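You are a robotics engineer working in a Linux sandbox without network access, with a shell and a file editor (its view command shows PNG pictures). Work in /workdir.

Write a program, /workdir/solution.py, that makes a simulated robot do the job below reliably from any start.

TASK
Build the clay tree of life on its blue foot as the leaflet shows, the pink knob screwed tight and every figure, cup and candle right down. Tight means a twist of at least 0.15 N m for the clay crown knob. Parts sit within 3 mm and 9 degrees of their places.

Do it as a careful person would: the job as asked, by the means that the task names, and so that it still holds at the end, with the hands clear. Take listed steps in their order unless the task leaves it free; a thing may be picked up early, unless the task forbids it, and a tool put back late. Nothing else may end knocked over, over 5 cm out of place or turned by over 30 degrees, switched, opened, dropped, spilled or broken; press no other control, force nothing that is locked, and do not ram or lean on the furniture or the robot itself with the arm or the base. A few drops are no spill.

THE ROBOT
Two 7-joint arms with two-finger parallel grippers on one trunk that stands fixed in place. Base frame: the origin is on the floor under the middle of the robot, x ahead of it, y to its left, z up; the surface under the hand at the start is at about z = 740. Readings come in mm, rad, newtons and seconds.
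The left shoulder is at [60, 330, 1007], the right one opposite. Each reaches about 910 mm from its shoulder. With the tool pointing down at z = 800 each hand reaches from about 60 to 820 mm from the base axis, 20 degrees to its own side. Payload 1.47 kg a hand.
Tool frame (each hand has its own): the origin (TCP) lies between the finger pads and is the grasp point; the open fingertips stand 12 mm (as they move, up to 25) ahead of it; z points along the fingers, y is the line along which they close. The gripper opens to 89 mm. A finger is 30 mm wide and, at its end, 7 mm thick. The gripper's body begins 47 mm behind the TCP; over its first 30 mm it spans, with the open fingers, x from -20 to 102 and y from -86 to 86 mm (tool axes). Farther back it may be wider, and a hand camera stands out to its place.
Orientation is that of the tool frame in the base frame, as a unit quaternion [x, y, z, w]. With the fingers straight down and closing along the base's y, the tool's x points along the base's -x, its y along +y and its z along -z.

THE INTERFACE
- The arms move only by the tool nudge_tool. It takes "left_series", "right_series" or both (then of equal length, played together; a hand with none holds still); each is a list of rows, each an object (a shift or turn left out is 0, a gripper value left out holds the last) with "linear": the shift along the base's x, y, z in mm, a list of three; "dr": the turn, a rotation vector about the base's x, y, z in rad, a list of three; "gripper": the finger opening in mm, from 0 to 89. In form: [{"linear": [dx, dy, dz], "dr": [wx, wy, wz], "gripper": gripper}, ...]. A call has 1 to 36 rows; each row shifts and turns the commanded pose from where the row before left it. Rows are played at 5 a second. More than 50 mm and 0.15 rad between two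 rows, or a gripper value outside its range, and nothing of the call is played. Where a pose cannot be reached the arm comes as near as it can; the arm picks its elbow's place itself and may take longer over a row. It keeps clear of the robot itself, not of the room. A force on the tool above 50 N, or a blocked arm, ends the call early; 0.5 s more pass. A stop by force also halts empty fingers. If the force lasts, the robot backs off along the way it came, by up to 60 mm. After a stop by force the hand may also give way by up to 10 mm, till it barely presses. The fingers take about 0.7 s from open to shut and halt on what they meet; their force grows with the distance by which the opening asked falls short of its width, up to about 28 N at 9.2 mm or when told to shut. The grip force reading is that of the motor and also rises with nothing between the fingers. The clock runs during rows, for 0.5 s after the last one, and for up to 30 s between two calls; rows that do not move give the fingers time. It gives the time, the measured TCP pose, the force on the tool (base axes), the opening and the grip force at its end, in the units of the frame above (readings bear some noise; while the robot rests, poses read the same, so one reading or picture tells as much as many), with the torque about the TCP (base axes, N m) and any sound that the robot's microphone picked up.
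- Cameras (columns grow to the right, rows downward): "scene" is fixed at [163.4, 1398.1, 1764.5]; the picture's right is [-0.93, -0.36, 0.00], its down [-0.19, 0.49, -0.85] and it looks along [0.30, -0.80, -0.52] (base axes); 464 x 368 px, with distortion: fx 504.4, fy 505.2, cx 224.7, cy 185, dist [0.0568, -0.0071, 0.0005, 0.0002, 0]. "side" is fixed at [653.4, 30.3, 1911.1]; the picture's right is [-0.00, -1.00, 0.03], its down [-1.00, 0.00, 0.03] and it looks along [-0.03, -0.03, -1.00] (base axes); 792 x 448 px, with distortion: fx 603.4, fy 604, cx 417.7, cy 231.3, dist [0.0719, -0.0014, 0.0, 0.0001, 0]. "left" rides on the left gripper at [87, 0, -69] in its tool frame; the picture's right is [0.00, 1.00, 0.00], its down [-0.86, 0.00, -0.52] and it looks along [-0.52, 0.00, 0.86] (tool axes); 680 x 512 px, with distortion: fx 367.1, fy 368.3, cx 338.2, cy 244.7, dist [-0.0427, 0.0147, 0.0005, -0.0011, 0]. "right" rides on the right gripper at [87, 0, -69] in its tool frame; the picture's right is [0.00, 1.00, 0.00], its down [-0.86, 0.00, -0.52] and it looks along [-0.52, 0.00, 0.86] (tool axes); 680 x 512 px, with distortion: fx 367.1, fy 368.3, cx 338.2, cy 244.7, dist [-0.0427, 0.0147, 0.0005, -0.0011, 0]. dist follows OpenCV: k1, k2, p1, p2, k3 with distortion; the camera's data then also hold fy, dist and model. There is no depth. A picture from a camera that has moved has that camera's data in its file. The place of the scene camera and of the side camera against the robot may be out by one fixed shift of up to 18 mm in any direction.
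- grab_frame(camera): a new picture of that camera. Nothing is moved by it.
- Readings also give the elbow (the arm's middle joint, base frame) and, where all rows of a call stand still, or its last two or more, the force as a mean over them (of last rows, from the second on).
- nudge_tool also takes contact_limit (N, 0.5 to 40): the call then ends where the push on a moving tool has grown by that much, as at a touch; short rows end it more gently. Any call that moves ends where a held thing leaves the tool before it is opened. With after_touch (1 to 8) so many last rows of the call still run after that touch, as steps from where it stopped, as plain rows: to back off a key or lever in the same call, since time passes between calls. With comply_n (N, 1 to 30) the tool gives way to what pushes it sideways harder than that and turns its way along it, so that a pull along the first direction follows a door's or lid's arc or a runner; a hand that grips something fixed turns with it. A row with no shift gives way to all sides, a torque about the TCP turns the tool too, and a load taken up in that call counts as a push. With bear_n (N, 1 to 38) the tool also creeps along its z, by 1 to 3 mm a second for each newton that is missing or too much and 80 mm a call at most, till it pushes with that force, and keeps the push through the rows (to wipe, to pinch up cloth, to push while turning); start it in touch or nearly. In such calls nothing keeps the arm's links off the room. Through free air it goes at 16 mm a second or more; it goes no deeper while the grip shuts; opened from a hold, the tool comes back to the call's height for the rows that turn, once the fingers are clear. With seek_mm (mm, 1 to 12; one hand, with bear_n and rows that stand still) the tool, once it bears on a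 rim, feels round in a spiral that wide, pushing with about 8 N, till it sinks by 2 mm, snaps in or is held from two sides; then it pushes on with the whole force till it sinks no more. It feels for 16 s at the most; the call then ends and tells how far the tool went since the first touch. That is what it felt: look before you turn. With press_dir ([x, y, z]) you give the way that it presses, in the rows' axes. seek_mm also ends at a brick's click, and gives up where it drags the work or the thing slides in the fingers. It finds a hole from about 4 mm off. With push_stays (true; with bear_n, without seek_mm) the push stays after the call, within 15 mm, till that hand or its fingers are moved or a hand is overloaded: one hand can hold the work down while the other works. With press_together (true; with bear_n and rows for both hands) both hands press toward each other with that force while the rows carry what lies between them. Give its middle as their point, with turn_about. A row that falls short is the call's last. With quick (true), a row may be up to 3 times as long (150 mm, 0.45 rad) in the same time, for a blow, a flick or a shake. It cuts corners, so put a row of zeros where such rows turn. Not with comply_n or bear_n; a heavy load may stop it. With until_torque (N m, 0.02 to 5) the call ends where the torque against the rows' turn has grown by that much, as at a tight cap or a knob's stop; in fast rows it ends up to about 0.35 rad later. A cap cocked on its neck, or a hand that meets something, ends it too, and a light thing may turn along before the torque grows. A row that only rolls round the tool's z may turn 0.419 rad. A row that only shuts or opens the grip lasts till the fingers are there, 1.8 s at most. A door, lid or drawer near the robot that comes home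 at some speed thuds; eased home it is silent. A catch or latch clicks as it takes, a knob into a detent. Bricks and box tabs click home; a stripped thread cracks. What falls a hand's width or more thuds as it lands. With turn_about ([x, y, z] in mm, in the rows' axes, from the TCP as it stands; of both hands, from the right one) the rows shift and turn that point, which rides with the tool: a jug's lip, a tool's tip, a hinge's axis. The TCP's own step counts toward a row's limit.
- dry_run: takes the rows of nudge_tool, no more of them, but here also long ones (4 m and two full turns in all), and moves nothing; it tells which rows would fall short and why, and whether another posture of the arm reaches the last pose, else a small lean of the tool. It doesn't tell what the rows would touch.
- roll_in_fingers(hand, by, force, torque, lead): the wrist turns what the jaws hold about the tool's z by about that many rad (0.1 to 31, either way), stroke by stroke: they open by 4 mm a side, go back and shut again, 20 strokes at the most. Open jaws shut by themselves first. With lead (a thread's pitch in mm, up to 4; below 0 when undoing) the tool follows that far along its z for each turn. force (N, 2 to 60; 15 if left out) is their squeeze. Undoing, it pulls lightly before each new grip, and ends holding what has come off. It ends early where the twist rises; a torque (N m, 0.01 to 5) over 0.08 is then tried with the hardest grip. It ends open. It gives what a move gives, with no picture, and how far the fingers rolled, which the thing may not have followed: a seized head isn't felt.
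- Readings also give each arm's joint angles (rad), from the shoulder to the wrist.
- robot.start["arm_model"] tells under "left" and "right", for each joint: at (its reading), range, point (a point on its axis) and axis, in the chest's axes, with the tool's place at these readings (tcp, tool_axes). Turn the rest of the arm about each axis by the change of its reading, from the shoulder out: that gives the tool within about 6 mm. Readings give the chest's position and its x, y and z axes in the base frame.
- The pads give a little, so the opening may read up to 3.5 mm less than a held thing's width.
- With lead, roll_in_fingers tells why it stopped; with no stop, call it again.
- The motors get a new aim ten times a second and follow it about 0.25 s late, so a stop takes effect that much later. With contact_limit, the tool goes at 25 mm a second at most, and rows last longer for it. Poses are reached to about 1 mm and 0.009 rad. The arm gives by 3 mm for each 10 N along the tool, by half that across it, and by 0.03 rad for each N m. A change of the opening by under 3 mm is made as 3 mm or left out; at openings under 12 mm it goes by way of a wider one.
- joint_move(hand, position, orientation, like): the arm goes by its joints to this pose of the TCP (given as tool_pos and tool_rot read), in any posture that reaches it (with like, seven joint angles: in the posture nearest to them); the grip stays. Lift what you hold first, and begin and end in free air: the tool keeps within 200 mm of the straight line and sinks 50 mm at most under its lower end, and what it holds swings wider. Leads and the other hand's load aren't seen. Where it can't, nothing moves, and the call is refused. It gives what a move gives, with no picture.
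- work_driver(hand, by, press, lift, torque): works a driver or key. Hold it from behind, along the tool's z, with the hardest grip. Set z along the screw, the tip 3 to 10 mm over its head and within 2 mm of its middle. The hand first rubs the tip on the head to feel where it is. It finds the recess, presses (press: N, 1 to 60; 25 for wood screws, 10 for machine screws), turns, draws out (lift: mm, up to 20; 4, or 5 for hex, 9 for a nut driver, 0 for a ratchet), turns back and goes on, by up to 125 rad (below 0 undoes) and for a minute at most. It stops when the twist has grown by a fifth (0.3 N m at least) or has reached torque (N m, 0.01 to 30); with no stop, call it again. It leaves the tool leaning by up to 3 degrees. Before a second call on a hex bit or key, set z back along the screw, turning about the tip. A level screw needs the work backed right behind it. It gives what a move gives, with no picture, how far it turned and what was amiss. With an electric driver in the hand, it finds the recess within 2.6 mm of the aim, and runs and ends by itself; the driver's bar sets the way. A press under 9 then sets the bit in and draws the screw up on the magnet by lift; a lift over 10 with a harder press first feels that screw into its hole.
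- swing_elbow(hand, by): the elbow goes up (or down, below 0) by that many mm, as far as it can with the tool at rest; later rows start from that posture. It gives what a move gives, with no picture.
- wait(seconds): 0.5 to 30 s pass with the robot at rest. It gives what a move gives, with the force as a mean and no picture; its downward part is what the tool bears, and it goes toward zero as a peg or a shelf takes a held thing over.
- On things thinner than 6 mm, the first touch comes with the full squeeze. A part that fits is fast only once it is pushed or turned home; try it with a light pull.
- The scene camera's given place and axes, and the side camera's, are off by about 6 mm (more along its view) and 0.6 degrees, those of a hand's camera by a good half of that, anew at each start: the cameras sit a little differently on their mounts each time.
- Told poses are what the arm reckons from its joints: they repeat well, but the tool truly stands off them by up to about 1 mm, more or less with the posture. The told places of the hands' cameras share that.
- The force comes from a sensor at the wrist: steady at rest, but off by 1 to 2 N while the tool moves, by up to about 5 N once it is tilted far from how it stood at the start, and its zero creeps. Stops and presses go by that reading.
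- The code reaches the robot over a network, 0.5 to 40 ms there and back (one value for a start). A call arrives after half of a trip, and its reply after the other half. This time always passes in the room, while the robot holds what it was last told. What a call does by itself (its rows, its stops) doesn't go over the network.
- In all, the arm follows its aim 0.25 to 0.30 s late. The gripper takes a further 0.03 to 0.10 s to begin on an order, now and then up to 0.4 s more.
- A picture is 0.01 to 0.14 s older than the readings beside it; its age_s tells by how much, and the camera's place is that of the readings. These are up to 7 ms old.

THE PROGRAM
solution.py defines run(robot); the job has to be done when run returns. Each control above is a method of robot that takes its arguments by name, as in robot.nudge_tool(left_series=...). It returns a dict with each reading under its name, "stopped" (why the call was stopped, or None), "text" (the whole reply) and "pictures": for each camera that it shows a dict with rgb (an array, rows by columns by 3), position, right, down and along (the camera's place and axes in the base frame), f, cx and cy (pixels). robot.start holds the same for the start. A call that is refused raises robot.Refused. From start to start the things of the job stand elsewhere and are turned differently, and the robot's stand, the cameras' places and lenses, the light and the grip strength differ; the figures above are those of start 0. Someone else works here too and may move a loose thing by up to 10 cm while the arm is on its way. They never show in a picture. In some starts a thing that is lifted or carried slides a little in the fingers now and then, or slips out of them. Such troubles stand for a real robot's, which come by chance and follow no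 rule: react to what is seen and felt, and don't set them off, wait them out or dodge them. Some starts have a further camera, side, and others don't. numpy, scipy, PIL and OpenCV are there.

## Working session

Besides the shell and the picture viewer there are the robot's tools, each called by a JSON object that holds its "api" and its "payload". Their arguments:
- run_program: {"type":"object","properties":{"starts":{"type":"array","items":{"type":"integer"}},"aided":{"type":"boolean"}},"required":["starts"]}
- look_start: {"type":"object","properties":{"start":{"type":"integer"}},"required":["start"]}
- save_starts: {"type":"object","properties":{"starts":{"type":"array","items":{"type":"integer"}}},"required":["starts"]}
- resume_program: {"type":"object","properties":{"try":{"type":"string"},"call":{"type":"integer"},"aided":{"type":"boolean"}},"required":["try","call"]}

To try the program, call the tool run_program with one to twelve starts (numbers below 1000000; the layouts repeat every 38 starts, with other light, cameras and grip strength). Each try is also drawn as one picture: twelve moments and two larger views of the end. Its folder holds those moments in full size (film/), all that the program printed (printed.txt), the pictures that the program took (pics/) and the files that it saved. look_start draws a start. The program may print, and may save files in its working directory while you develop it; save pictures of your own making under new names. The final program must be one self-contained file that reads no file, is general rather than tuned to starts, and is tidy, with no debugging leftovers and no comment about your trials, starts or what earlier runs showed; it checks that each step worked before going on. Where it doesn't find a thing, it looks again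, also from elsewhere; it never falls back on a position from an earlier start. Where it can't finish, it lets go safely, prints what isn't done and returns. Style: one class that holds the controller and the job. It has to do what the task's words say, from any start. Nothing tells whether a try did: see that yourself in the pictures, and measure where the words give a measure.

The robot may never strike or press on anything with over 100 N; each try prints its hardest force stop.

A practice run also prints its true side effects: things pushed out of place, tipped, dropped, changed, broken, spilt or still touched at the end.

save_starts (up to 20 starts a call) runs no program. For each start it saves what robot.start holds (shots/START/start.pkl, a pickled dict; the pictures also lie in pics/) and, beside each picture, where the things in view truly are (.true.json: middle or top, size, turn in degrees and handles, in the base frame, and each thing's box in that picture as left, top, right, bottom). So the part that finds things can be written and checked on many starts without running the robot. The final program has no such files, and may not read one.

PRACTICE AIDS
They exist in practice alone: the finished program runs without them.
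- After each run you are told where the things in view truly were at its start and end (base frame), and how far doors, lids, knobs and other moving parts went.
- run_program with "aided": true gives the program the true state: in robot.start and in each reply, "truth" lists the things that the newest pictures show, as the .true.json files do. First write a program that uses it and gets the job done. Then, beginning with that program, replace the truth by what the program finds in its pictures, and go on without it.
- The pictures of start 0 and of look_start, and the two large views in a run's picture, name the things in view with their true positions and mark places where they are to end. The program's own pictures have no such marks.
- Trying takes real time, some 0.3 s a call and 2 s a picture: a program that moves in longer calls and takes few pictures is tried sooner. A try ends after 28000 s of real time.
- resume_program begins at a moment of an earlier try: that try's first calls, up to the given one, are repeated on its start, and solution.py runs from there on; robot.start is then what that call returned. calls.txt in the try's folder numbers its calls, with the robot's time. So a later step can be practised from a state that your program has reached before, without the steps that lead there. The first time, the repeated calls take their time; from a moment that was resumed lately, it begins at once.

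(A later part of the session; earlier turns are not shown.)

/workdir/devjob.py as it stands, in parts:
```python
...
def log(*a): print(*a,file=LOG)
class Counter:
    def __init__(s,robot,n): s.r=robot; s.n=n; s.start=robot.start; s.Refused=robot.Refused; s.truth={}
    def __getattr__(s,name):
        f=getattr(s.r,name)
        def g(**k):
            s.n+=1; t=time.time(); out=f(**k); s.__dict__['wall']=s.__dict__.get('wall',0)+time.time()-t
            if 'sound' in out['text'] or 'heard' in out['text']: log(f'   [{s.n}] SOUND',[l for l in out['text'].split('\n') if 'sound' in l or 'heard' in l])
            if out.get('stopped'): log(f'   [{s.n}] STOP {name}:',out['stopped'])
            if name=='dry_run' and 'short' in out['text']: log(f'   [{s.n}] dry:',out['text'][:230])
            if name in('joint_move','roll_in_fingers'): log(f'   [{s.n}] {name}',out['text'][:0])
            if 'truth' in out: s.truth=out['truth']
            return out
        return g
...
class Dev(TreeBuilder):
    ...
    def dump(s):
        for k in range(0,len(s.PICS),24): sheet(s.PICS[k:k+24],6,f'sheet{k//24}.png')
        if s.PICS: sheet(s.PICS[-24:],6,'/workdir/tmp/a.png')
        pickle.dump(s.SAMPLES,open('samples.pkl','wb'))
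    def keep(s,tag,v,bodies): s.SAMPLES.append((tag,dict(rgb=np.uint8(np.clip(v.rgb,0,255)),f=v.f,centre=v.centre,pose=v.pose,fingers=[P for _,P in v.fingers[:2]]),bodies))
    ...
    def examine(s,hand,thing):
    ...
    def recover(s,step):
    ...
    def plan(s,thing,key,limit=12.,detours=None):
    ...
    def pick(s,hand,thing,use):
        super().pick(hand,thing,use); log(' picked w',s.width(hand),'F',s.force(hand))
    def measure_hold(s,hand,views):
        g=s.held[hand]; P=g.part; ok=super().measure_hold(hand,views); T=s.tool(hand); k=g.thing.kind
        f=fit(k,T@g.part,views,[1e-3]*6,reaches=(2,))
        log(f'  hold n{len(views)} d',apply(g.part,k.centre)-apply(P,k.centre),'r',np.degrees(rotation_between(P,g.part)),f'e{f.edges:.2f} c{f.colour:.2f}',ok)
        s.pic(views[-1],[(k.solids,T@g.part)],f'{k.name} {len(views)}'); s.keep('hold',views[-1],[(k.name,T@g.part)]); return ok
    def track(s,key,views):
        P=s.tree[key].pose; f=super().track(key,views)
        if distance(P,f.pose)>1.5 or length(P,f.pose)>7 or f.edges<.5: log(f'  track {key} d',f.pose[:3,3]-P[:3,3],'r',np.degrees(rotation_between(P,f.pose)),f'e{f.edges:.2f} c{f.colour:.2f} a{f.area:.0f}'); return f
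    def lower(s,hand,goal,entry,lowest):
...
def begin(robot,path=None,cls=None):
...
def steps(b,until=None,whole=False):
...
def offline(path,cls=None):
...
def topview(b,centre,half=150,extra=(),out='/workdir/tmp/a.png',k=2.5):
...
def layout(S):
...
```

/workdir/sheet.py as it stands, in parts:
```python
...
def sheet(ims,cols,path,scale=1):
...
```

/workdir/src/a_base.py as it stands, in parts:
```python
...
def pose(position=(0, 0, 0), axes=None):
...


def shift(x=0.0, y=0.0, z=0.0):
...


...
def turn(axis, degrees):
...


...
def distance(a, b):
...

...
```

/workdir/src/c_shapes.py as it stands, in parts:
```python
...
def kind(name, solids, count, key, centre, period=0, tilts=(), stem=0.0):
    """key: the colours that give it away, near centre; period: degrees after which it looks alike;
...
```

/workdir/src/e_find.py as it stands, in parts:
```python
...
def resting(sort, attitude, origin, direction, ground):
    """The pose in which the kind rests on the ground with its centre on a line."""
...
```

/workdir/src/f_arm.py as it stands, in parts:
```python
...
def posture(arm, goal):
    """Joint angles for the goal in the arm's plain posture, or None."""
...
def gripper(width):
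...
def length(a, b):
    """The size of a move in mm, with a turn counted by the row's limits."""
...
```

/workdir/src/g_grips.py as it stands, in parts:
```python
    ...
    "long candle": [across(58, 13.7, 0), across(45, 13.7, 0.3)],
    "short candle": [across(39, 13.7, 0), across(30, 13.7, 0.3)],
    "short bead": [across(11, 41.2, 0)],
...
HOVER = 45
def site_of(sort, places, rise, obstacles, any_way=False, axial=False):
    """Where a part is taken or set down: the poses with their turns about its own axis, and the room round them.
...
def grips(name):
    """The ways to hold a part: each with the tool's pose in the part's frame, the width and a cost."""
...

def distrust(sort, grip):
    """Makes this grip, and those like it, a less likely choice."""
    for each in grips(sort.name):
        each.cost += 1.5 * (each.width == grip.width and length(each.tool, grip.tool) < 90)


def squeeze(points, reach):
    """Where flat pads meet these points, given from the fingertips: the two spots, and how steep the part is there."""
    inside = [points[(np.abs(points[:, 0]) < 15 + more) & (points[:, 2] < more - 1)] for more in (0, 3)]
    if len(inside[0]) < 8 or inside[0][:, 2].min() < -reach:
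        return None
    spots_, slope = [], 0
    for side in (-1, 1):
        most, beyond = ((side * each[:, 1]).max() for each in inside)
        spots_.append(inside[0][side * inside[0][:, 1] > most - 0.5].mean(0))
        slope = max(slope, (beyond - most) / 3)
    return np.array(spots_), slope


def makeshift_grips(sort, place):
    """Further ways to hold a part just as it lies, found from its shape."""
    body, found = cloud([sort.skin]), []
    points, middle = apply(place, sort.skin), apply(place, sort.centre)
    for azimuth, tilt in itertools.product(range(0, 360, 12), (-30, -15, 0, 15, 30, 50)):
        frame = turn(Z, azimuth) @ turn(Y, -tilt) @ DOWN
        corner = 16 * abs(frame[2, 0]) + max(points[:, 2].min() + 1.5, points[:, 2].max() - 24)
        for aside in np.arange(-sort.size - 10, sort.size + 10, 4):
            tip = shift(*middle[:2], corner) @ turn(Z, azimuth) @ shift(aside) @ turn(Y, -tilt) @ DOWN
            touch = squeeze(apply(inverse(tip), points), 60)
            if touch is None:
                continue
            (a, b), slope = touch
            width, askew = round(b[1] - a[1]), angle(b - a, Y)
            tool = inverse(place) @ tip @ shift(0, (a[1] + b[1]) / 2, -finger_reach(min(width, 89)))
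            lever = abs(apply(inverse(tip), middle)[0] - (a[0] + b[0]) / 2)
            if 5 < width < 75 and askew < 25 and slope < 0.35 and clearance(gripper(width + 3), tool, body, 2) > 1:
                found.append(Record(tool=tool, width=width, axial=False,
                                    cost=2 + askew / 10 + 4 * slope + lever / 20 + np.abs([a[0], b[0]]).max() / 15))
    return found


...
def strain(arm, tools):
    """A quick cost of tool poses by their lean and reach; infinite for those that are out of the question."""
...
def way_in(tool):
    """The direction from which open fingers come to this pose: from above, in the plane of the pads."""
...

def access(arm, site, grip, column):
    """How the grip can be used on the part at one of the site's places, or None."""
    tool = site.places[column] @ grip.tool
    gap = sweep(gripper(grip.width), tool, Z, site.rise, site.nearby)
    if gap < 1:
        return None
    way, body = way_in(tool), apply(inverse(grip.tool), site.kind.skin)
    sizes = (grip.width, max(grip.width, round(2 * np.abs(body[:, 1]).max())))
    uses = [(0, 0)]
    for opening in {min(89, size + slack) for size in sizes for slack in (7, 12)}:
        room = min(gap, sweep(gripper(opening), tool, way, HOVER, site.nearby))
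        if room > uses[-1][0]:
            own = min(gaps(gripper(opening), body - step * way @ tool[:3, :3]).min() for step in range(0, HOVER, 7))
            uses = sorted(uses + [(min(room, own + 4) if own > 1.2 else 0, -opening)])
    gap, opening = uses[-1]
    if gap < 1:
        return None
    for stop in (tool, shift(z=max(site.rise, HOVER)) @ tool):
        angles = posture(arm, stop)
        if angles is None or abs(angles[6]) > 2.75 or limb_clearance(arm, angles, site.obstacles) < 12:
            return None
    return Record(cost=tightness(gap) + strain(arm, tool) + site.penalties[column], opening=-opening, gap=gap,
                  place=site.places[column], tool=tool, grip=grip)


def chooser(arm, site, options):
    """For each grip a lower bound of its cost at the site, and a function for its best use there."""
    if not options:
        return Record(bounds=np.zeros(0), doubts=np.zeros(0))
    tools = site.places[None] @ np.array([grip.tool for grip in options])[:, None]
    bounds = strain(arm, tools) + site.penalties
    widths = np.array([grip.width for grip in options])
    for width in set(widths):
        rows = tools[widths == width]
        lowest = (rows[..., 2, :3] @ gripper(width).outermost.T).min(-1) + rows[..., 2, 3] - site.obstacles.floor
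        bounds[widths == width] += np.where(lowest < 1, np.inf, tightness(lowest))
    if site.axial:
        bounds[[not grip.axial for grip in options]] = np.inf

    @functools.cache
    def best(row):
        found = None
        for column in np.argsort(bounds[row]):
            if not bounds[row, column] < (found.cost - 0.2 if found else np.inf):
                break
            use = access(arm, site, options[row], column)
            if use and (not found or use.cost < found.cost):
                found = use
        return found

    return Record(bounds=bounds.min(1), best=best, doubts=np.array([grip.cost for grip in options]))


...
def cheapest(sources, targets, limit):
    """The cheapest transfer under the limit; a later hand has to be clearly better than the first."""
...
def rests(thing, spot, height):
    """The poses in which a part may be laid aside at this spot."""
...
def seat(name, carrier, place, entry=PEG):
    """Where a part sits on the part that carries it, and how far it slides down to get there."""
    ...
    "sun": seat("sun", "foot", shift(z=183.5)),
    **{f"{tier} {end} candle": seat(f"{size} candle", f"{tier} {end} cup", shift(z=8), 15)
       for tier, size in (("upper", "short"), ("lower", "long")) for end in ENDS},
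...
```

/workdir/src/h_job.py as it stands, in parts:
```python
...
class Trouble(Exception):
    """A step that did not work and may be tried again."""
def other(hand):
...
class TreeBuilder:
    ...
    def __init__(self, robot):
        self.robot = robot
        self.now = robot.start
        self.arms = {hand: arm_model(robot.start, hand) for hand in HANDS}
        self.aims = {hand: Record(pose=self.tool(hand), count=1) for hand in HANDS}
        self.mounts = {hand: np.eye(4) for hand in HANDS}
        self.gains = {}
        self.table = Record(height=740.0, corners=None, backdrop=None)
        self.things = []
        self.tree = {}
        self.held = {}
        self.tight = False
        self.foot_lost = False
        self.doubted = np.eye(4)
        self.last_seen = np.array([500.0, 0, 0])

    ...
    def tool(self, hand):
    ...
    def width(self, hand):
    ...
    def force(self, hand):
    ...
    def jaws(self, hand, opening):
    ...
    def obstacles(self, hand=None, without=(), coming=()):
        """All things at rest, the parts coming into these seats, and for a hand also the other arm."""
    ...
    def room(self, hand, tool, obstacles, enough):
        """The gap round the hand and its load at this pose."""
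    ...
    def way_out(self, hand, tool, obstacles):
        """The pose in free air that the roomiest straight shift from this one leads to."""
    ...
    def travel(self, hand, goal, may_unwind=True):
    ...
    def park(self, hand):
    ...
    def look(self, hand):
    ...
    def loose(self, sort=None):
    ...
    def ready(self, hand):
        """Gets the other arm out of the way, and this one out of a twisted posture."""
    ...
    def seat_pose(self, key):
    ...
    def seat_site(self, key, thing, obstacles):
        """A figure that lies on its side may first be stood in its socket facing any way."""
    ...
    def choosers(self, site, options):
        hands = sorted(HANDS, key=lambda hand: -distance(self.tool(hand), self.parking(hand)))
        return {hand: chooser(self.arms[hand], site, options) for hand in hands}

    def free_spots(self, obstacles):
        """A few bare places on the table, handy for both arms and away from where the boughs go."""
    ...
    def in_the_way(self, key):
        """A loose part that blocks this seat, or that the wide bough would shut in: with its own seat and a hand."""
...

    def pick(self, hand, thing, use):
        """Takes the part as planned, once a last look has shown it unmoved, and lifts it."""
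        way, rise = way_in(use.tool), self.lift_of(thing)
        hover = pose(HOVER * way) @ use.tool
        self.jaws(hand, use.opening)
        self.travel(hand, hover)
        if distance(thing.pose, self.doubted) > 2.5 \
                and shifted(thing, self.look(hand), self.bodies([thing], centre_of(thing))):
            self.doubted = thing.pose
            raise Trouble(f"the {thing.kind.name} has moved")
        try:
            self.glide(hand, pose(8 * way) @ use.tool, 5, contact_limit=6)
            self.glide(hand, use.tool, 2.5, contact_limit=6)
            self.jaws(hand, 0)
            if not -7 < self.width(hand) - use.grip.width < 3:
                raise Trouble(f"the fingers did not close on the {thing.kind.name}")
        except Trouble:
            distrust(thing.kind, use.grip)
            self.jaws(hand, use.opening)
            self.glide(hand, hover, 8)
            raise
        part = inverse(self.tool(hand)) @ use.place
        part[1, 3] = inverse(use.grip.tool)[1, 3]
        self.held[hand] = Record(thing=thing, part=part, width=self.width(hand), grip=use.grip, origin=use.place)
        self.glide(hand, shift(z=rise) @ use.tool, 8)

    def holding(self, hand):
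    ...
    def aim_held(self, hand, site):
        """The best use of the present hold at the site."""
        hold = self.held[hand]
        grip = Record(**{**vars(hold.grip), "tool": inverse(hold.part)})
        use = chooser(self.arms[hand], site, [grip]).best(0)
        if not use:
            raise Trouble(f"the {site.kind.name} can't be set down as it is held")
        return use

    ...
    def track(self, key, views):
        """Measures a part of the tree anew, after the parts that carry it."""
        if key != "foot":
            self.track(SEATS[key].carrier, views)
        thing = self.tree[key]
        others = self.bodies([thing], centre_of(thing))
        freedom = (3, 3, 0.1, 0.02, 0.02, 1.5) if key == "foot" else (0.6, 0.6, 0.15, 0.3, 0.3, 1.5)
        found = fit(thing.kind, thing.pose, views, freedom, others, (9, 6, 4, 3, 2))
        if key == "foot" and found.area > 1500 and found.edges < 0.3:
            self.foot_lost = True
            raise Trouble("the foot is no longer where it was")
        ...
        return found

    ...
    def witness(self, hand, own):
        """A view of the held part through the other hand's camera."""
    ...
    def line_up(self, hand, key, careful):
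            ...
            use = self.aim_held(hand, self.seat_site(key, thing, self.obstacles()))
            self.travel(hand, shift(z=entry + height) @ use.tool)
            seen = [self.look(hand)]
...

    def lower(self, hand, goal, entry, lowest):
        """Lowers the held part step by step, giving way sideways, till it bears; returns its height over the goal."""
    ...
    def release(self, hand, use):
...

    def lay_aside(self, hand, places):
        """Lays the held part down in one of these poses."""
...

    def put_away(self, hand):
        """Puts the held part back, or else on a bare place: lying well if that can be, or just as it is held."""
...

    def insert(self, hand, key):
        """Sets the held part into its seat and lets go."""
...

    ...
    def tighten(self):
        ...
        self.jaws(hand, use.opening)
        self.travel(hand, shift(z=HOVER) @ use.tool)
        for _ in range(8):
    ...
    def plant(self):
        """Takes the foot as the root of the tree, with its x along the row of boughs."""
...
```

```bash
cd /workdir
cat > t16.py <<'EOF'
from devjob import *
ims=[]
for n in (741,787):
    b=offline(f'runs/019_start0/state{n}.pkl')
    t=b.loose(KINDS['sun'])[0]
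    p=b.plan(t,'sun'); u=p.pick; h=p.hand
    b.now={**b.now,h+'_width':u.opening}
    ob=b.obstacles(h); hov=pose(HOVER*way_in(u.tool))@u.tool
    print(b.room(h,hov,ob,22), b.way_out(h,hov,ob)[:3,3]-hov[:3,3], posture(b.arms[h],hov))
    ims.append(topview(b,t.pose[:3,3],110,[(gripper(u.grip.width).solids[:4],u.tool)],None))
sheet(ims,2,'tmp/a.png')
EOF
OMP_NUM_THREADS=1 python3 t16.py
```

```text
 plan left w55 pick 30/3 o88 place 30/3 c6.7 REST [466.  -19.1 748.8] t93
14.852879 [-4.5  4.2 23.2] [ 0.8  0.5 -0.2  1.9 -0.7  0.7  1.8]
 plan left w72 pick 50/3 o79 place 51/3 c8.3 REST [450.5 -76.8 748.8] t93
11.835247 [ 7.1 12.4  7.3] [-0.1  0.8  0.3  1.6  0.8  0.9 -2.1]
```

View /workdir/tmp/a.png

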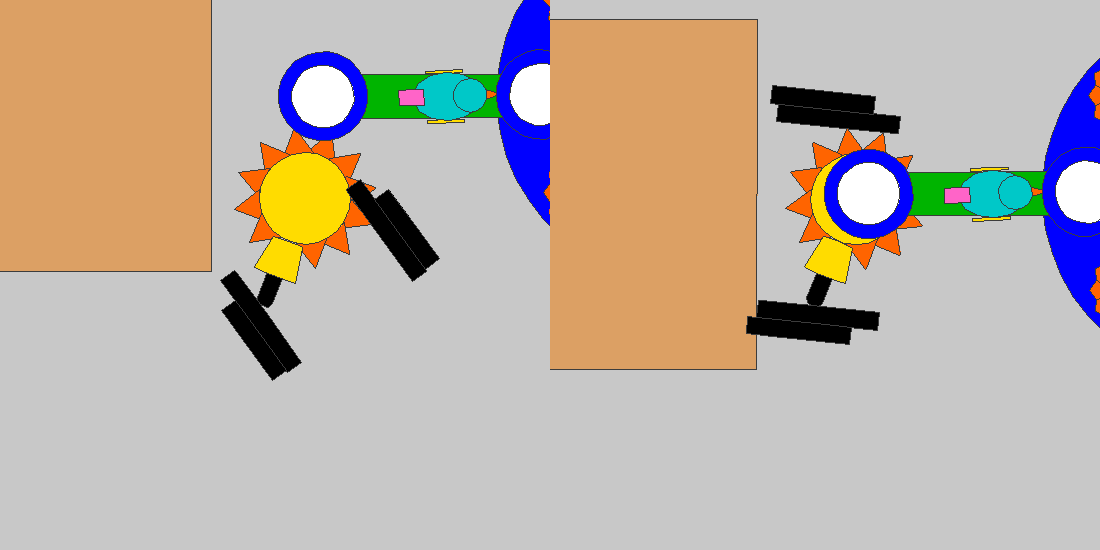

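```bash
cd /workdir && python3 - <<'EOF'
p='devjob.py'; s=open(p).read()
s=s.replace("class Counter:","lib.print=lambda *a:None\nclass Counter:")
s=s.replace("    def measure_hold(s","""    def jaws(s,hand,o):
        super().jaws(hand,o)
        if o==0: log('  shut to',s.width(hand),'F',s.force(hand))
    def measure_hold(s""")
s=s.replace("super().pick(hand,thing,use); log(' picked w',s.width(hand),'F',s.force(hand))","super().pick(hand,thing,use)\n        if abs(s.width(hand)-s.held[hand].width)>1: log(' lifted w',s.width(hand))")
open(p,'w').write(s)
EOF
cat > solution.py <<'EOF'
import sys; sys.path.insert(0,'/workdir')
from devjob import *
def run(robot):
    b=begin(robot,'/workdir/runs/013_start0/state42.pkl')
    if 'foot' not in b.tree: b.plant()
    try:
        for k in range(2):
            t=b.loose(KINDS['sun'])[0]; b.examine('left',t)
            if k==0: p=b.plan(t,'sun')
            else:
                b.tree['wide bough']=Record(kind=KINDS['wide bough'],pose=b.seat_pose('wide bough')); p=b.plan(t,'sun'); del b.tree['wide bough']
            b.ready(p.hand); log(p.pick.grip.tool, p.pick.tool[2])
            try:
                b.pick(p.hand,t,p.pick)
                b.travel(p.hand,shift(z=100)@b.aims[p.hand].pose); v=b.look(p.hand); b.measure_hold(p.hand,[v]); b.measure_hold(p.hand,[v]+b.witness(p.hand,v)); b.park(other(p.hand))
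                if p.rest is not None: b.lay_aside(p.hand,[p.rest])
                else:
                    b.travel(p.hand,shift(z=30)@p.place.tool);  v=b.look(p.hand); b.measure_hold(p.hand,[v]); b.put_away(p.hand)
            except Trouble as e: log('T',e); b.recover('sun')
        b.examine('left',b.loose(KINDS['sun'])[0])
        cup=[t for t in b.loose(KINDS['cup']) if abs(t.pose[1,3]+389)<5][0]; b.examine('right',cup)
        SEATS['test']=seat('short candle','tcup',shift(z=8),15); SEATS['tcup']=seat('cup','foot',np.eye(4)); b.tree['tcup']=cup
        t=b.loose(KINDS['short candle'])[0]; b.examine('right',t); g=grips('short candle')
        ob=b.obstacles(without=[t]); p=cheapest(b.choosers(site_of(t.kind,[t.pose],30,ob),g),b.choosers(b.seat_site('test',t,ob),g),12)
        b.pick(p.hand,t,p.pick); b.insert(p.hand,'test')
    except Exception: log(traceback.format_exc()[-900:])
    b.dump()
EOF
```

```text
(no output)
```

{"api": "resume_program", "payload": {"try": "runs/013_start0", "call": 42}}

```text
start 0: the program ran to its end; ended at 291 s after 131 calls; force stops 0; side effects: none; picture: runs/020_start0/film.png
truly, at the start (base frame, mm): short trunk bead middle [469.0, -371.0, 751.0], turned 129.0 degrees; wide clay bough middle [458.0, -130.0, 765.0], turned -101.0 degrees; tall trunk bead middle [450.0, -448.0, 762.0], turned -148.0 degrees; narrow clay bough middle [507.0, 252.0, 764.0], turned -96.0 degrees; clay marigold middle [770.0, 72.0, 759.0], turned 63.0 degrees; clay candle cup middle [749.0, -212.0, 754.0], turned 79.0 degrees; long candle middle [764.0, -271.0, 783.0], turned -116.0 degrees; clay marigold middle [541.0, -92.0, 759.0], turned 0.0 degrees; clay candle cup middle [675.0, -289.0, 767.0], turned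 -116.0 degrees; long candle middle [739.0, -321.0, 783.0], turned -116.0 degrees; clay marigold middle [463.0, 159.0, 751.0], turned -104.0 degrees; clay candle cup middle [650.0, -339.0, 767.0], turned -116.0 degrees; short candle middle [715.0, -371.0, 773.0], turned -116.0 degrees; clay marigold middle [595.0, 345.0, 759.0], turned -107.0 degrees; clay candle cup middle [625.0, -389.0, 767.0], turned -116.0 degrees; short candle middle [690.0, -421.0, 773.0], turned -116.0 degrees
truly, at the end (base frame, mm): short trunk bead middle [469.0, -371.0, 751.0], turned 129.0 degrees; wide clay bough middle [469.0, -158.0, 765.0], turned -101.0 degrees; tall trunk bead middle [450.0, -448.0, 762.0], turned -148.0 degrees; narrow clay bough middle [507.0, 252.0, 764.0], turned -96.0 degrees; clay marigold middle [770.0, 72.0, 759.0], turned 63.0 degrees; clay candle cup middle [749.0, -212.0, 754.0], turned 79.0 degrees; long candle middle [764.0, -271.0, 783.0], turned -117.0 degrees; clay marigold middle [541.0, -92.0, 759.0], turned 0.0 degrees; clay candle cup middle [675.0, -289.0, 767.0], turned -117.0 degrees; long candle middle [739.0, -321.0, 783.0], turned -117.0 degrees; clay marigold middle [463.0, 159.0, 751.0], turned -104.0 degrees; clay candle cup middle [650.0, -339.0, 767.0], turned -117.0 degrees; short candle middle [625.0, -390.0, 799.0], turned 102.0 degrees; clay marigold middle [595.0, 345.0, 759.0], turned -107.0 degrees; clay candle cup middle [624.0, -389.0, 767.0], turned -116.0 degrees; short candle middle [688.0, -421.0, 773.0], turned -117.0 degrees
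```

```bash
cd /workdir; ./L | cut -c1-220
```

```text
/workdir/runs/020_start0
 examine d [ 0.1  0.3 -0.2] rot1 e0.78 c0.65 n2
 plan left w74 pick 15/3 o81 place 15/2 c6.1 REST [ 530.  -163.1  748.8] t93
   [51] joint_move 
[[ 1.   0.1  0.3 -2.9]
 [ 0.3  0.1 -1.  15. ]
 [-0.1  1.   0.  23.4]
 [ 0.   0.   0.   1. ]] [  0.3   0.   -1.  762.9]
  shut to 75.1 F [-0.2 -0.1  0.7]
  hold n1 d [ 0.2 -0.1  0.2] r [0.4 0.5 0.1] e0.71 c0.72 True
  hold n2 d [-0.  -0.2 -0.4] r [-0.  -0.3 -0.1] e0.75 c0.68 True
  hold n1 d [-0.1  0.1 -0. ] r [0.8 0.4 0.6] e0.69 c0.61 True
T the sun can't be set down as it is held
 TROUBLE the sun can't be set down as it is held
  hold n1 d [ 0.1 -0.1  0.1] r [-0.7  0.  -0.5] e0.72 c0.63 True
  lower left -0.3 off [ 1.2 -0.5] -0:[-0.4  0.1  1.4] -0:[-1.5  1.   5.1]
 examine d [0.1 0.  0.3] rot1 e0.74 c0.59 n2
 plan left w74 pick 15/3 o81 place 15/2 c6.2 REST [ 530.  -163.1  748.8] t93
   [92] joint_move 
[[ 1.   0.1  0.3 -3.1]
 [ 0.3  0.1 -1.  14.9]
 [-0.1  1.   0.  23.5]
 [ 0.   0.   0.   1. ]] [  0.3  -0.   -1.  762.8]
  shut to 75.1 F [ 0.1 -0.3  0.8]
  hold n1 d [-0.6 -0.1 -0.5] r [0.2 1.3 0.1] e0.69 c0.69 True
  hold n2 d [-0.4 -0.  -0.1] r [-0.4 -0.9 -0.4] e0.76 c0.63 True
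  hold n1 d [ 0.4 -0.4  0.5] r [0.7 0.5 0.6] e0.68 c0.55 True
  lower left 0.7 off [-0.  -0.6] 1:[-0.2  0.3  1.8] 1:[-1.6  1.9  6.6]
   [123] joint_move 
 examine d [-0.6  0.1 -0.4] rot0 e0.79 c0.55 n2
   [133] joint_move 
 examine d [-0.4  0.4  0.6] rot0 e0.83 c0.48 n2
 examine d [-0.9 -0.  -0.1] rot0 e0.87 c0.91 n2
  shut to 13.6 F [0.2 0.2 0.2]
  hold n1 d [1.1 0.4 1.1] r [ 1.3 -7.4 -0.5] e0.58 c0.56 False
  track foot d [0.2 4.9 0. ] r [-0. -0.  0.] e0.63 c0.50 a801
  hold n1 d [-0.8 -0.2 -0.7] r [-0.4  2.7 -0.2] e0.64 c0.68 True
  hold n1 d [-0.   0.1 -0. ] r [0.2 0.1 0.3] e0.64 c0.69 True
  lower left 0.9 off [0.2 0.5] 1:[-0.5  0.3  1.4] 1:[-3.   1.3  5.9]
 seated test d [-0.1  0.4  0.9] rot0.1 e0.94 c0.78 a346 
```

View /workdir/tmp/a.png

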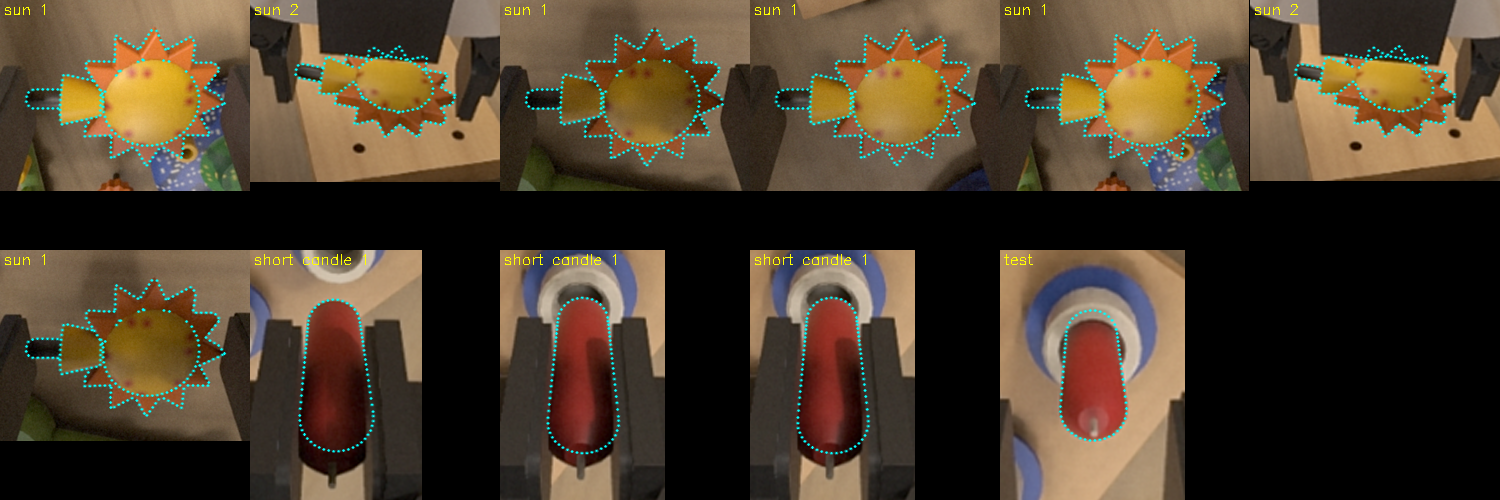

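```bash
cd /workdir && cat > ed.py <<'EOF'
class Ed:
    def __init__(s,p): s.p=p; s.s=open(p).read()
    def rep(s,a,b,cnt=1):
        assert s.s.count(a)>=1,a
        s.s=s.s.replace(a,b,cnt); return s
    def cut(s,a,b,new):
        i=s.s.index(a); j=s.s.index(b,i) if b else len(s.s)
        s.s=s.s[:i]+new+s.s[j:]; return s
    def __enter__(s): return s
    def __exit__(s,t,*a):
        if t is None: open(s.p,'w').write(s.s)
EOF
python3 - <<'EOF'
from ed import Ed
with Ed('src/g_grips.py') as e:
    e.cut('def distrust(','def squeeze(','')
    e.rep('askew < 25 and slope < 0.35','askew < 18 and slope < 0.3').rep('askew / 10 +','askew / 6 +')
    e.rep('''def chooser(arm, site, options):
    """For each grip a lower bound of its cost at the site, and a function for its best use there."""''','''def chooser(arm, site, options, shunned=()):
    """For each grip a lower bound of its cost at the site, and a function for its best use there.

    Tool poses near the shunned ones cost more."""''')
    e.rep('''    bounds = strain(arm, tools) + site.penalties
''','''    penalties = np.zeros(tools.shape[:2]) + site.penalties
    for tool in shunned:
        penalties += 2 * ((np.linalg.norm(tools[..., :3, 3] - tool[:3, 3], axis=-1) < 20)
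                          & ((tools[..., :3, :3] * tool[:3, :3]).sum((-1, -2)) > 2.87))
    bounds = strain(arm, tools) + penalties
''')
    e.rep('use = access(arm, site, options[row], column)','use = access(arm, site, options[row], column, penalties[row, column])')
    e.rep('def access(arm, site, grip, column):','def access(arm, site, grip, column, penalty):').rep('+ site.penalties[column], opening','+ penalty, opening')
    e.rep('shift(z=8), 15)','shift(z=9.5), 13.5)')
with Ed('src/h_job.py') as e:
    e.rep('chooser(self.arms[hand], site, options) for','chooser(self.arms[hand], site, options, self.shunned[hand]) for')
    e.rep('chooser(self.arms[hand], site, [grip]).best(0)','chooser(self.arms[hand], site, [grip], self.shunned[hand]).best(0)')
    e.rep('        self.tight = False\n','        self.shunned = {hand: [] for hand in HANDS}\n        self.tight = False\n')
    e.cut('        self.jaws(hand, use.opening)\n        self.travel(hand, hover)','        if distance(thing.pose, self.doubted)','''        self.jaws(hand, use.opening)
        self.approach(hand, use, hover)
''')
    e.rep('distrust(thing.kind, use.grip)','self.shunned[hand].append(use.tool)')
    e.rep('''    def pick(self, hand''','''    def approach(self, hand, use, goal):
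        """Travels to a pose over the one to be used; if that fails, the use is shunned from then on."""
        try:
            self.travel(hand, goal)
        except Trouble:
            self.shunned[hand] += [use.tool] * 2
            raise

    def pick(self, hand''')
    e.rep('self.travel(hand, shift(z=entry + height) @ use.tool)','self.approach(hand, use, shift(z=entry + height) @ use.tool)')
    e.rep('self.travel(hand, shift(z=HOVER) @ use.tool)','self.approach(hand, use, shift(z=HOVER) @ use.tool)')
    e.cut('    def lay_aside(self','    def insert(self','''    def aim_low(self, hand, places):
        """The best use of the present hold at these poses, or as little over them as the fingers allow."""
        for lift in (0, 2, 4, 7, 12):
            site = site_of(self.held[hand].thing.kind, shift(z=lift) @ np.array(places), 30, self.obstacles())
            with contextlib.suppress(Trouble):
                return self.aim_held(hand, site), lift
        raise Trouble(f"the {site.kind.name} can't be laid down as it is held")

    def lay_aside(self, hand, places):
        """Lays the held part down in one of these poses."""
        use, lift = self.aim_low(hand, places)
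        self.approach(hand, use, shift(z=35) @ use.tool)
        self.measure_hold(hand, [self.look(hand)])
        use, lift = self.aim_low(hand, [shift(z=-lift) @ use.place])
        entry = 2 + self.held[hand].thing.kind.stem * (use.place[2, 2] > 0.99)
        self.travel(hand, shift(z=entry + 10) @ use.tool)
        self.lower(hand, use.tool, entry, -3 - lift)
        self.release(hand, use)

    def put_away(self, hand):
        """Puts the held part back, or else on a bare place: lying well if that can be, or just as it is held."""
        hold, bare, height = self.held[hand], self.free_spots(self.obstacles()), self.table.height
        attitude = pose(axes=(self.tool(hand) @ hold.part)[:3, :3])
        for places in ([hold.origin], [rest for spot in bare for rest in rests(hold.thing, spot, height)],
                       [resting(hold.thing.kind, turn(Z, yaw) @ attitude, np.r_[spot, 0], Z, height)
                        for spot in bare for yaw in range(0, 360, 60)]):
            with contextlib.suppress(Trouble):
                if self.holding(hand):
                    self.lay_aside(hand, places)

''')
    e.rep('''        if key == "foot" and found.area > 1500 and found.edges < 0.3:''','''        if key == "foot" and found.area < 2500:
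            return found
        if key == "foot" and found.edges < 0.3:''')
    e.rep('(0.6, 0.6, 0.15, 0.3, 0.3, 1.5)','(1, 1, 0.15, 0.3, 0.3, 1.5)')
with Ed('devjob.py') as e:
    e.rep("if distance(P,f.pose)>1.5 or length(P,f.pose)>7 or f.edges<.5:","if (key!='foot' or f.area>2500) and (distance(P,f.pose)>1.5 or length(P,f.pose)>7 or f.edges<.5):")
    e.rep("        if s.PICS: sheet(s.PICS[-24:],6,'/workdir/tmp/a.png')\n","        if s.PICS: sheet(s.PICS[-24:],6,'last.png')\n")
    e.rep("if name in('joint_move','roll_in_fingers')","if name in('joint_move',)")
EOF
cat > solution.py <<'EOF'
import sys; sys.path.insert(0,'/workdir')
from devjob import *
def run(robot):
    steps(begin(robot),whole=True)
EOF
OMP_NUM_THREADS=1 timeout 500 python3 -c "
from devjob import *
b=layout(0); t0=time.time(); print(b.in_the_way('wide bough'), time.time()-t0)" | cut -c1-150 | tail -4
```

```text
       [ 27. ,   3. ,  33.8]], shape=(1143, 3))), pose=array([[  0.4,   0.1,   0.9, 578.7],
       [  0.9,  -0. ,  -0.4,  64.3],
       [ -0. ,   1. ,  -0.1, 749.1],
       [  0. ,   0. ,   0. ,   1. ]])), 'sun', 'left') 5.996692180633545
```

{"api": "run_program", "payload": {"starts": [0,2]}}

```text
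start 0: the program ran to its end; ended at 823 s after 547 calls; force stops 0; side effects: tree short is still touched; picture: runs/021_start0/film.png
truly, at the start (base frame, mm): short trunk bead middle [469.0, -371.0, 751.0], turned 129.0 degrees; wide clay bough middle [458.0, -130.0, 765.0], turned -101.0 degrees; tall trunk bead middle [450.0, -448.0, 762.0], turned -148.0 degrees; narrow clay bough middle [507.0, 252.0, 764.0], turned -96.0 degrees; clay marigold middle [770.0, 72.0, 759.0], turned 63.0 degrees; clay candle cup middle [749.0, -212.0, 754.0], turned 79.0 degrees; long candle middle [764.0, -271.0, 783.0], turned -116.0 degrees; clay marigold middle [541.0, -92.0, 759.0], turned 0.0 degrees; clay candle cup middle [675.0, -289.0, 767.0], turned -116.0 degrees; long candle middle [739.0, -321.0, 783.0], turned -116.0 degrees; clay marigold middle [463.0, 159.0, 751.0], turned -104.0 degrees; clay candle cup middle [650.0, -339.0, 767.0], turned -116.0 degrees; short candle middle [715.0, -371.0, 773.0], turned -116.0 degrees; clay marigold middle [595.0, 345.0, 759.0], turned -107.0 degrees; clay candle cup middle [625.0, -389.0, 767.0], turned -116.0 degrees; short candle middle [690.0, -421.0, 773.0], turned -116.0 degrees
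truly, at the end (base frame, mm): short trunk bead middle [318.0, -520.0, 1020.0], turned -152.0 degrees; wide clay bough middle [458.0, -130.0, 765.0], turned -101.0 degrees; tall trunk bead middle [450.0, -448.0, 762.0], turned -148.0 degrees; narrow clay bough middle [507.0, 252.0, 764.0], turned -96.0 degrees; clay marigold middle [689.0, -140.0, 782.0], turned 120.0 degrees; clay candle cup middle [749.0, -212.0, 754.0], turned 79.0 degrees; long candle middle [765.0, -271.0, 783.0], turned -116.0 degrees; clay marigold middle [689.0, -61.0, 782.0], turned -120.0 degrees; clay candle cup middle [675.0, -289.0, 767.0], turned -116.0 degrees; long candle middle [740.0, -321.0, 783.0], turned -116.0 degrees; clay marigold middle [611.0, -140.0, 782.0], turned -120.0 degrees; clay candle cup middle [650.0, -339.0, 767.0], turned -116.0 degrees; short candle middle [715.0, -371.0, 773.0], turned -116.0 degrees; clay marigold middle [611.0, -61.0, 782.0], turned -60.0 degrees; clay candle cup middle [625.0, -389.0, 767.0], turned -116.0 degrees; short candle middle [690.0, -422.0, 773.0], turned -116.0 degrees

start 2: the program ran to its end; ended at 897 s after 570 calls; force stops 0; side effects: none; picture: runs/021_start2/film.png
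truly, at the start (base frame, mm): short trunk bead middle [453.0, -277.0, 751.0], turned -135.0 degrees; wide clay bough middle [317.0, -188.0, 765.0], turned -92.0 degrees; tall trunk bead middle [372.0, -399.0, 762.0], turned -25.0 degrees; narrow clay bough middle [366.0, 161.0, 764.0], turned 93.0 degrees; clay marigold middle [621.0, 374.0, 759.0], turned 130.0 degrees; clay candle cup middle [583.0, -271.0, 767.0], turned -91.0 degrees; long candle middle [655.0, -271.0, 783.0], turned -91.0 degrees; clay marigold middle [461.0, 468.0, 751.0], turned 10.0 degrees; clay candle cup middle [582.0, -327.0, 767.0], turned -91.0 degrees; long candle middle [654.0, -327.0, 783.0], turned -91.0 degrees; clay marigold middle [643.0, 314.0, 751.0], turned -154.0 degrees; clay candle cup middle [582.0, -383.0, 767.0], turned -91.0 degrees; short candle middle [654.0, -383.0, 773.0], turned -91.0 degrees; clay marigold middle [534.0, 20.0, 759.0], turned -57.0 degrees; clay candle cup middle [581.0, -439.0, 767.0], turned -91.0 degrees; short candle middle [653.0, -439.0, 773.0], turned -91.0 degrees
truly, at the end (base frame, mm): short trunk bead middle [500.0, -99.0, 787.0], turned -129.0 degrees; wide clay bough middle [500.0, -100.0, 823.0], turned -90.0 degrees; tall trunk bead middle [372.0, -422.0, 762.0], turned -71.0 degrees; narrow clay bough middle [289.0, 105.0, 764.0], turned 95.0 degrees; clay marigold middle [539.0, -61.0, 782.0], turned -30.0 degrees; clay candle cup middle [583.0, -271.0, 767.0], turned -91.0 degrees; long candle middle [655.0, -271.0, 783.0], turned -91.0 degrees; clay marigold middle [461.0, -139.0, 782.0], turned 90.0 degrees; clay candle cup middle [582.0, -327.0, 767.0], turned -91.0 degrees; long candle middle [654.0, -327.0, 783.0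], turned -91.0 degrees; clay marigold middle [461.0, -61.0, 782.0], turned -88.0 degrees; clay candle cup middle [582.0, -383.0, 767.0], turned -91.0 degrees; short candle middle [654.0, -383.0, 773.0], turned -91.0 degrees; clay marigold middle [539.0, -139.0, 782.0], turned -150.0 degrees; clay candle cup middle [581.0, -439.0, 767.0], turned -91.0 degrees; short candle middle [653.0, -439.0, 773.0], turned -91.0 degrees
```

```bash
cd /workdir; for d in runs/021*; do echo $d; grep -E "^==|TROUBLE|NOT OK|SEARCH|STOP|REST|Error|survey|SOUND" $d/log.txt | cut -c1-150; done
```

```text
runs/021_start0
survey missing {'cup': 1, 'short candle': 1} table 739.758458236828
 SEARCH [ 650.2 -100.3  759.8] {'cup': 1, 'short candle': 1}
== call 44 t90 cpu40 wall50 far left marigold
== call 83 t162 cpu50 wall92 far right marigold
== call 117 t199 cpu52 wall117 near left marigold
== call 164 t264 cpu58 wall161 near right marigold
== call 198 t303 cpu60 wall189 short bead
 TROUBLE the short bead can't be set down as it is held
== call 229 t350 cpu64 wall216 short bead
 TROUBLE the short bead can't be set down as it is held
== call 257 t390 cpu70 wall243 short bead
   [274] SOUND ['heard: thud']
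   [274] STOP nudge_tool: stopped in row 8 (left hand): the held thing left the tool; the commanded pose is now the measured one
 TROUBLE the left hand fell short: stopped in row 8 (left hand): the held thing left the tool; the commanded pose is now the measured one
 SEARCH [ 609.9 -154.5  941.4] {'short bead': 1}
== call 292 t451 cpu76 wall277 short bead
 TROUBLE the short bead can't be set down as it is held
== call 330 t519 cpu87 wall324 short bead
 TROUBLE the short bead can't be set down as it is held
 TROUBLE in recover the short bead can't be put down
 TROUBLE the short bead can't be set down as it is held
 TROUBLE in recover the short bead can't be put down
 TROUBLE the short bead can't be set down as it is held
 TROUBLE in recover the short bead can't be put down
== call 377 t600 cpu111 wall377 short bead
 TROUBLE no short bead is to be seen
 TROUBLE in recover the short bead can't be put down
 TROUBLE no short bead is to be seen
 TROUBLE in recover the short bead can't be put down
 TROUBLE no short bead is to be seen
 TROUBLE in recover the short bead can't be put down
== call 401 t629 cpu127 wall400 short bead
 TROUBLE no short bead is to be seen
 TROUBLE in recover the short bead can't be put down
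 TROUBLE no short bead is to be seen
 TROUBLE in recover the short bead can't be put down
 TROUBLE no short bead is to be seen
 TROUBLE in recover the short bead can't be put down
== call 425 t659 cpu143 wall423 short bead
 TROUBLE no short bead is to be seen
 TROUBLE in recover the short bead can't be put down
 TROUBLE no short bead is to be seen
 TROUBLE in recover the short bead can't be put down
 TROUBLE no short bead is to be seen
 TROUBLE in recover the short bead can't be put down
== call 449 t690 cpu160 wall447 short bead
 TROUBLE no short bead is to be seen
 TROUBLE in recover the short bead can't be put down
 TROUBLE no short bead is to be seen
 TROUBLE in recover the short bead can't be put down
 TROUBLE no short bead is to be seen
 TROUBLE in recover the short bead can't be put down
== call 473 t724 cpu179 wall474 short bead
 TROUBLE no short bead is to be seen
 TROUBLE in recover the short bead can't be put down
 TROUBLE no short bead is to be seen
 TROUBLE in recover the short bead can't be put down
 TROUBLE no short bead is to be seen
 TROUBLE in recover the short bead can't be put down
== call 497 t753 cpu195 wall498 short bead
 TROUBLE no short bead is to be seen
 TROUBLE in recover the short bead can't be put down
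 TROUBLE no short bead is to be seen
 TROUBLE in recover the short bead can't be put down
 TROUBLE no short bead is to be seen
 TROUBLE in recover the short bead can't be put down
== call 521 t784 cpu212 wall522 short bead
 TROUBLE no short bead is to be seen
 TROUBLE in recover the short bead can't be put down
 TROUBLE no short bead is to be seen
 TROUBLE in recover the short bead can't be put down
 TROUBLE no short bead is to be seen
 TROUBLE in recover the short bead can't be put down
== call 547 t823 cpu231 wall554 END todo ['short bead', 'wide bough', 'left bird', 'right bird', 'tall bead', 'narrow bough', 'knob', 'tightening of t
runs/021_start2
survey missing {} table 739.5665241730013
== call 38 t80 cpu36 wall45 far left marigold
== call 71 t121 cpu39 wall74 far right marigold
== call 117 t194 cpu47 wall120 near left marigold
== call 156 t245 cpu50 wall155 near right marigold
== call 195 t291 cpu52 wall189 short bead
== call 255 t380 cpu60 wall257 wide bough
== call 303 t438 cpu64 wall299 left bird
 plan left w10 pick 0/1 o81 place -1/4 c7.6 REST [376.3   0.6 750.6] t80
 TROUBLE the fingers did not close on the bird
== call 319 t474 cpu77 wall318 left bird
 plan right w39 pick 30/2 o66 place 29/5 c6.7 REST [376.3   0.6 750.6] t80
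== call 350 t539 cpu92 wall354 left bird
== call 394 t594 cpu97 wall393 right bird
== call 437 t659 cpu112 wall445 tall bead
 TROUBLE no free way for the right hand
== call 470 t726 cpu125 wall495 tall bead
 TROUBLE no free way for the left hand
== call 482 t741 cpu132 wall505 tall bead
 TROUBLE the left hand fell short: None
== call 488 t755 cpu137 wall515 tall bead
 TROUBLE no free way for the left hand
== call 499 t769 cpu144 wall524 tall bead
 TROUBLE the left hand fell short: None
== call 505 t784 cpu149 wall533 tall bead
 TROUBLE no free way for the left hand
== call 516 t798 cpu156 wall542 tall bead
 TROUBLE the left hand fell short: None
== call 522 t812 cpu160 wall551 tall bead
 TROUBLE no free way for the left hand
== call 533 t828 cpu167 wall560 tall bead
 TROUBLE the left hand fell short: None
== call 539 t841 cpu172 wall569 tall bead
 TROUBLE no free way for the left hand
== call 550 t854 cpu177 wall578 tall bead
 TROUBLE no free way for the left hand
== call 561 t874 cpu184 wall591 tall bead
 TROUBLE the left hand fell short: None
== call 570 t898 cpu189 wall605 END todo ['tall bead', 'narrow bough', 'knob', 'tightening of the knob', 'upper left cup', 'upper right cup', 'lower l
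```

```bash
cd /workdir && sed -n '/call 44 /,/call 377/p' runs/021_start0/log.txt | grep -v "joint_move" | cut -c1-190; grep -n -B3 -A3 "found" runs/021_start0/log.txt | head -12
```

```text
== call 44 t90 cpu40 wall50 far left marigold
 choose right [541.3 -92.3 752.8] tilt 0
 examine d [-0.   0.6  0.7] rot0 e0.88 c0.41 n2
 plan right w33 pick -0/10 o45 place 0/8 c1.3 
  shut to 31.6 F [0.3 0.  0.5]
  hold n1 d [-0.3 -0.2 -0.3] r [-0.8  0.2 -0.6] e0.90 c0.59 True
  hold n1 d [0.1 0.2 0.1] r [ 0.1 -0.   0.1] e0.85 c0.52 True
  lower left 0.3 off [-0.1 -0.3] 10:[-0.6 -0.3  0.3] 8:[-1.6 -1.1 -0.4] 7:[-0.3 -0.5 -0.5] 5:[-0.6 -0.4 -0.1] 3:[ 0.6 -0.1  0.1] 0:[-0.5 -0.6  2.9]
 seated far left marigold d [ 0.1  0.2 -0.1] rot0.1 e0.91 c0.65 a825 
== call 83 t162 cpu50 wall92 far right marigold
 choose right [770.1  72.  752.8] tilt 0
 examine d [-0.3  0.4  0.1] rot0 e0.99 c0.83 n2
 plan right w33 pick 40/10 o45 place 40/8 c1.5 
  shut to 31.3 F [0.9 0.  4.2]
  hold n1 d [ 0.2 -0.1  0.2] r [ 0.  -0.7 -0.4] e0.72 c0.53 True
  hold n1 d [ 0.2 -0.1  0.2] r [-0.5 -1.6 -0.2] e0.80 c0.56 True
  lower left -0.2 off [ 0.  -0.5] -0:[ 0.  -0.1  0.9] -0:[-1.1 -0.6  3.8]
 seated far right marigold d [ 0.2 -0.2  0.4] rot0.2 e0.93 c0.61 a823 
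== call 117 t199 cpu52 wall117 near left marigold
 choose left [594.8 344.8 752.8] tilt 0
 examine d [0.1 0.5 0.3] rot0 e0.95 c0.73 n2
 plan left w33 pick 10/8 o45 place 10/8 c0.4 
  shut to 31.3 F [-0.1  0.   0.6]
  hold n1 d [-0.6 -0.6 -0.6] r [ 2.  -3.1  0.4] e0.39 c-0.52 False
  hold n1 d [-0.2  0.1 -0.2] r [-0.5  0.1  0. ] e0.33 c-0.54 False
  hold n2 d [ 1.2  0.1 -1.4] r [ 0.1  3.1 -0.1] e0.44 c-0.43 False
  lower left -0.5 off [-0.1 -0.4] -0:[-1.   0.8  2.5] -0:[-1.9  1.8  5.2]
 seated near left marigold d [-0.5 -0.4 -0.4] rot0.7 e0.85 c0.52 a825 
== call 164 t264 cpu58 wall161 near right marigold
 choose left [457.9 158.5 748.4] tilt 60
 examine d [0.5 0.4 0.2] rot2 e0.83 c0.64 n2
 plan left w35 pick -3/7 o42 place 60/9 c2.6 
  shut to 31.6 F [0.3 0.  0.9]
  hold n1 d [-0.3 -0.2 -0.3] r [1.2 0.1 0.9] e0.70 c0.61 True
  hold n1 d [0.2 0.  0.3] r [-0.6  0.8 -0.2] e0.74 c0.64 True
  lower left 0.4 off [ 0.5 -0.4] 6:[ 1.5 -1.   0. ] 3:[ 1.1 -0.3 -0.2] 1:[-0.2  0.6  1. ] 0:[-1.1  1.3  3.4]
 seated near right marigold d [ 0.2 -0.4 -0.2] rot0.2 e0.88 c0.54 a809 
== call 198 t303 cpu60 wall189 short bead
 choose left [ 469.2 -371.1  739.8] tilt 0
 examine d [-0.1 -0.2 -0. ] rot0 e0.88 c0.70 n2
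 plan left w41 pick 40/4 o48 place 40/4 c4.5 
  shut to 41.1 F [ 0.1  0.2 -0.1]
  hold n1 d [-0.4 -0.3 -0.5] r [ 0.2 11.1  2.5] e0.50 c0.52 True
 TROUBLE the short bead can't be set down as it is held
  hold n1 d [-1.3 -0.  -1.4] r [-0.6  1.7  0.5] e0.64 c0.42 True
  lower left 3.7 off [0.5 0. ] 4:[-0.8  0.9  2.7]
== call 229 t350 cpu64 wall216 short bead
 choose left [ 469.6 -371.2  743.4] tilt 0
 examine d [-1.9  0.4 -3.6] rot0 e0.87 c0.71 n2
 plan left w41 pick 40/4 o48 place 40/4 c4.5 
  shut to 40.0 F [ 0.   0.3 -0.1]
  hold n1 d [-0.9 -0.3 -0.9] r [-0.5  3.4  0.7] e0.37 c-0.11 False
 TROUBLE the short bead can't be set down as it is held
  hold n1 d [0.2 0.3 0.2] r [-5.7  7.6  0.5] e0.65 c0.44 True
  lower left 3.2 off [-0.3 -0.7] 3:[-0.4  0.5  2.7]
== call 257 t390 cpu70 wall243 short bead
 choose left [ 467.3 -371.7  743. ] tilt 0
 examine d [-0.1  0.7 -3.2] rot0 e0.88 c0.72 n2
 plan left w41 pick 40/4 o48 place 40/4 c4.5 
  shut to 39.6 F [0.4 0.3 0. ]
   [274] SOUND ['heard: thud']
   [274] STOP nudge_tool: stopped in row 8 (left hand): the held thing left the tool; the commanded pose is now the measured one
 TROUBLE the left hand fell short: stopped in row 8 (left hand): the held thing left the tool; the commanded pose is now the measured one
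  forget short bead [ 467.2 -371.   739.8]
 SEARCH [ 609.9 -154.5  941.4] {'short bead': 1}
  found short bead [ 631.6 -289.3  760.9] tilt 91 e0.69
== call 292 t451 cpu76 wall277 short bead
 choose right [ 631.6 -289.3  760.9] tilt 91
  forget cup [ 629.1 -388.2  752.8]
 examine d [-0.2 -2.8 -1.4] rot16 e0.70 c0.66 n2
 plan right w41 pick 28/2 o48 place -50/3 c5.3 
  shut to 40.5 F [ 0.2 -0.7  0.8]
  hold n1 d [-2.3  0.4 -2.1] r [  3.1 -26.1  -1.5] e0.60 c0.30 False
 TROUBLE the short bead can't be set down as it is held
  hold n1 d [ 0.9 -0.2  0.9] r [2.5 6.1 2.5] e0.51 c0.74 True
  lower left -1.6 off [0.2 0.1] -2:[-0.8  0.1  3.1]
== call 330 t519 cpu87 wall324 short bead
 choose right [ 630.9 -293.6  762.6] tilt 79
 examine d [-4.6  8.4 -4.1] rot9 e0.75 c0.62 n2
 plan right w41 pick 48/8 o53 place -40/1 c5.4 
  shut to 41.7 F [ 0.2 -1.4  1.8]
  hold n1 d [-0.8 -1.1 -0.9] r [-4.1 -2.   3.2] e0.45 c0.25 False
 TROUBLE the short bead can't be set down as it is held
 TROUBLE in recover the short bead can't be put down
 TROUBLE the short bead can't be set down as it is held
 TROUBLE in recover the short bead can't be put down
 TROUBLE the short bead can't be set down as it is held
 TROUBLE in recover the short bead can't be put down
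== call 377 t600 cpu111 wall377 short bead
2-   [38] joint_move 
3-survey missing {'cup': 1, 'short candle': 1} table 739.758458236828
4- SEARCH [ 650.2 -100.3  759.8] {'cup': 1, 'short candle': 1}
5:  found short candle [ 705.3 -444.6  739.8] tilt 0 e0.91
6:  found cup [ 638.6 -414.8  752.8] tilt 0 e0.84
7-== call 44 t90 cpu40 wall50 far left marigold
8- choose right [541.3 -92.3 752.8] tilt 0
9-   [47] joint_move 
--
75-  forget short bead [ 467.2 -371.   739.8]
76-   [277] joint_move 
77- SEARCH [ 609.9 -154.5  941.4] {'short bead': 1}
```

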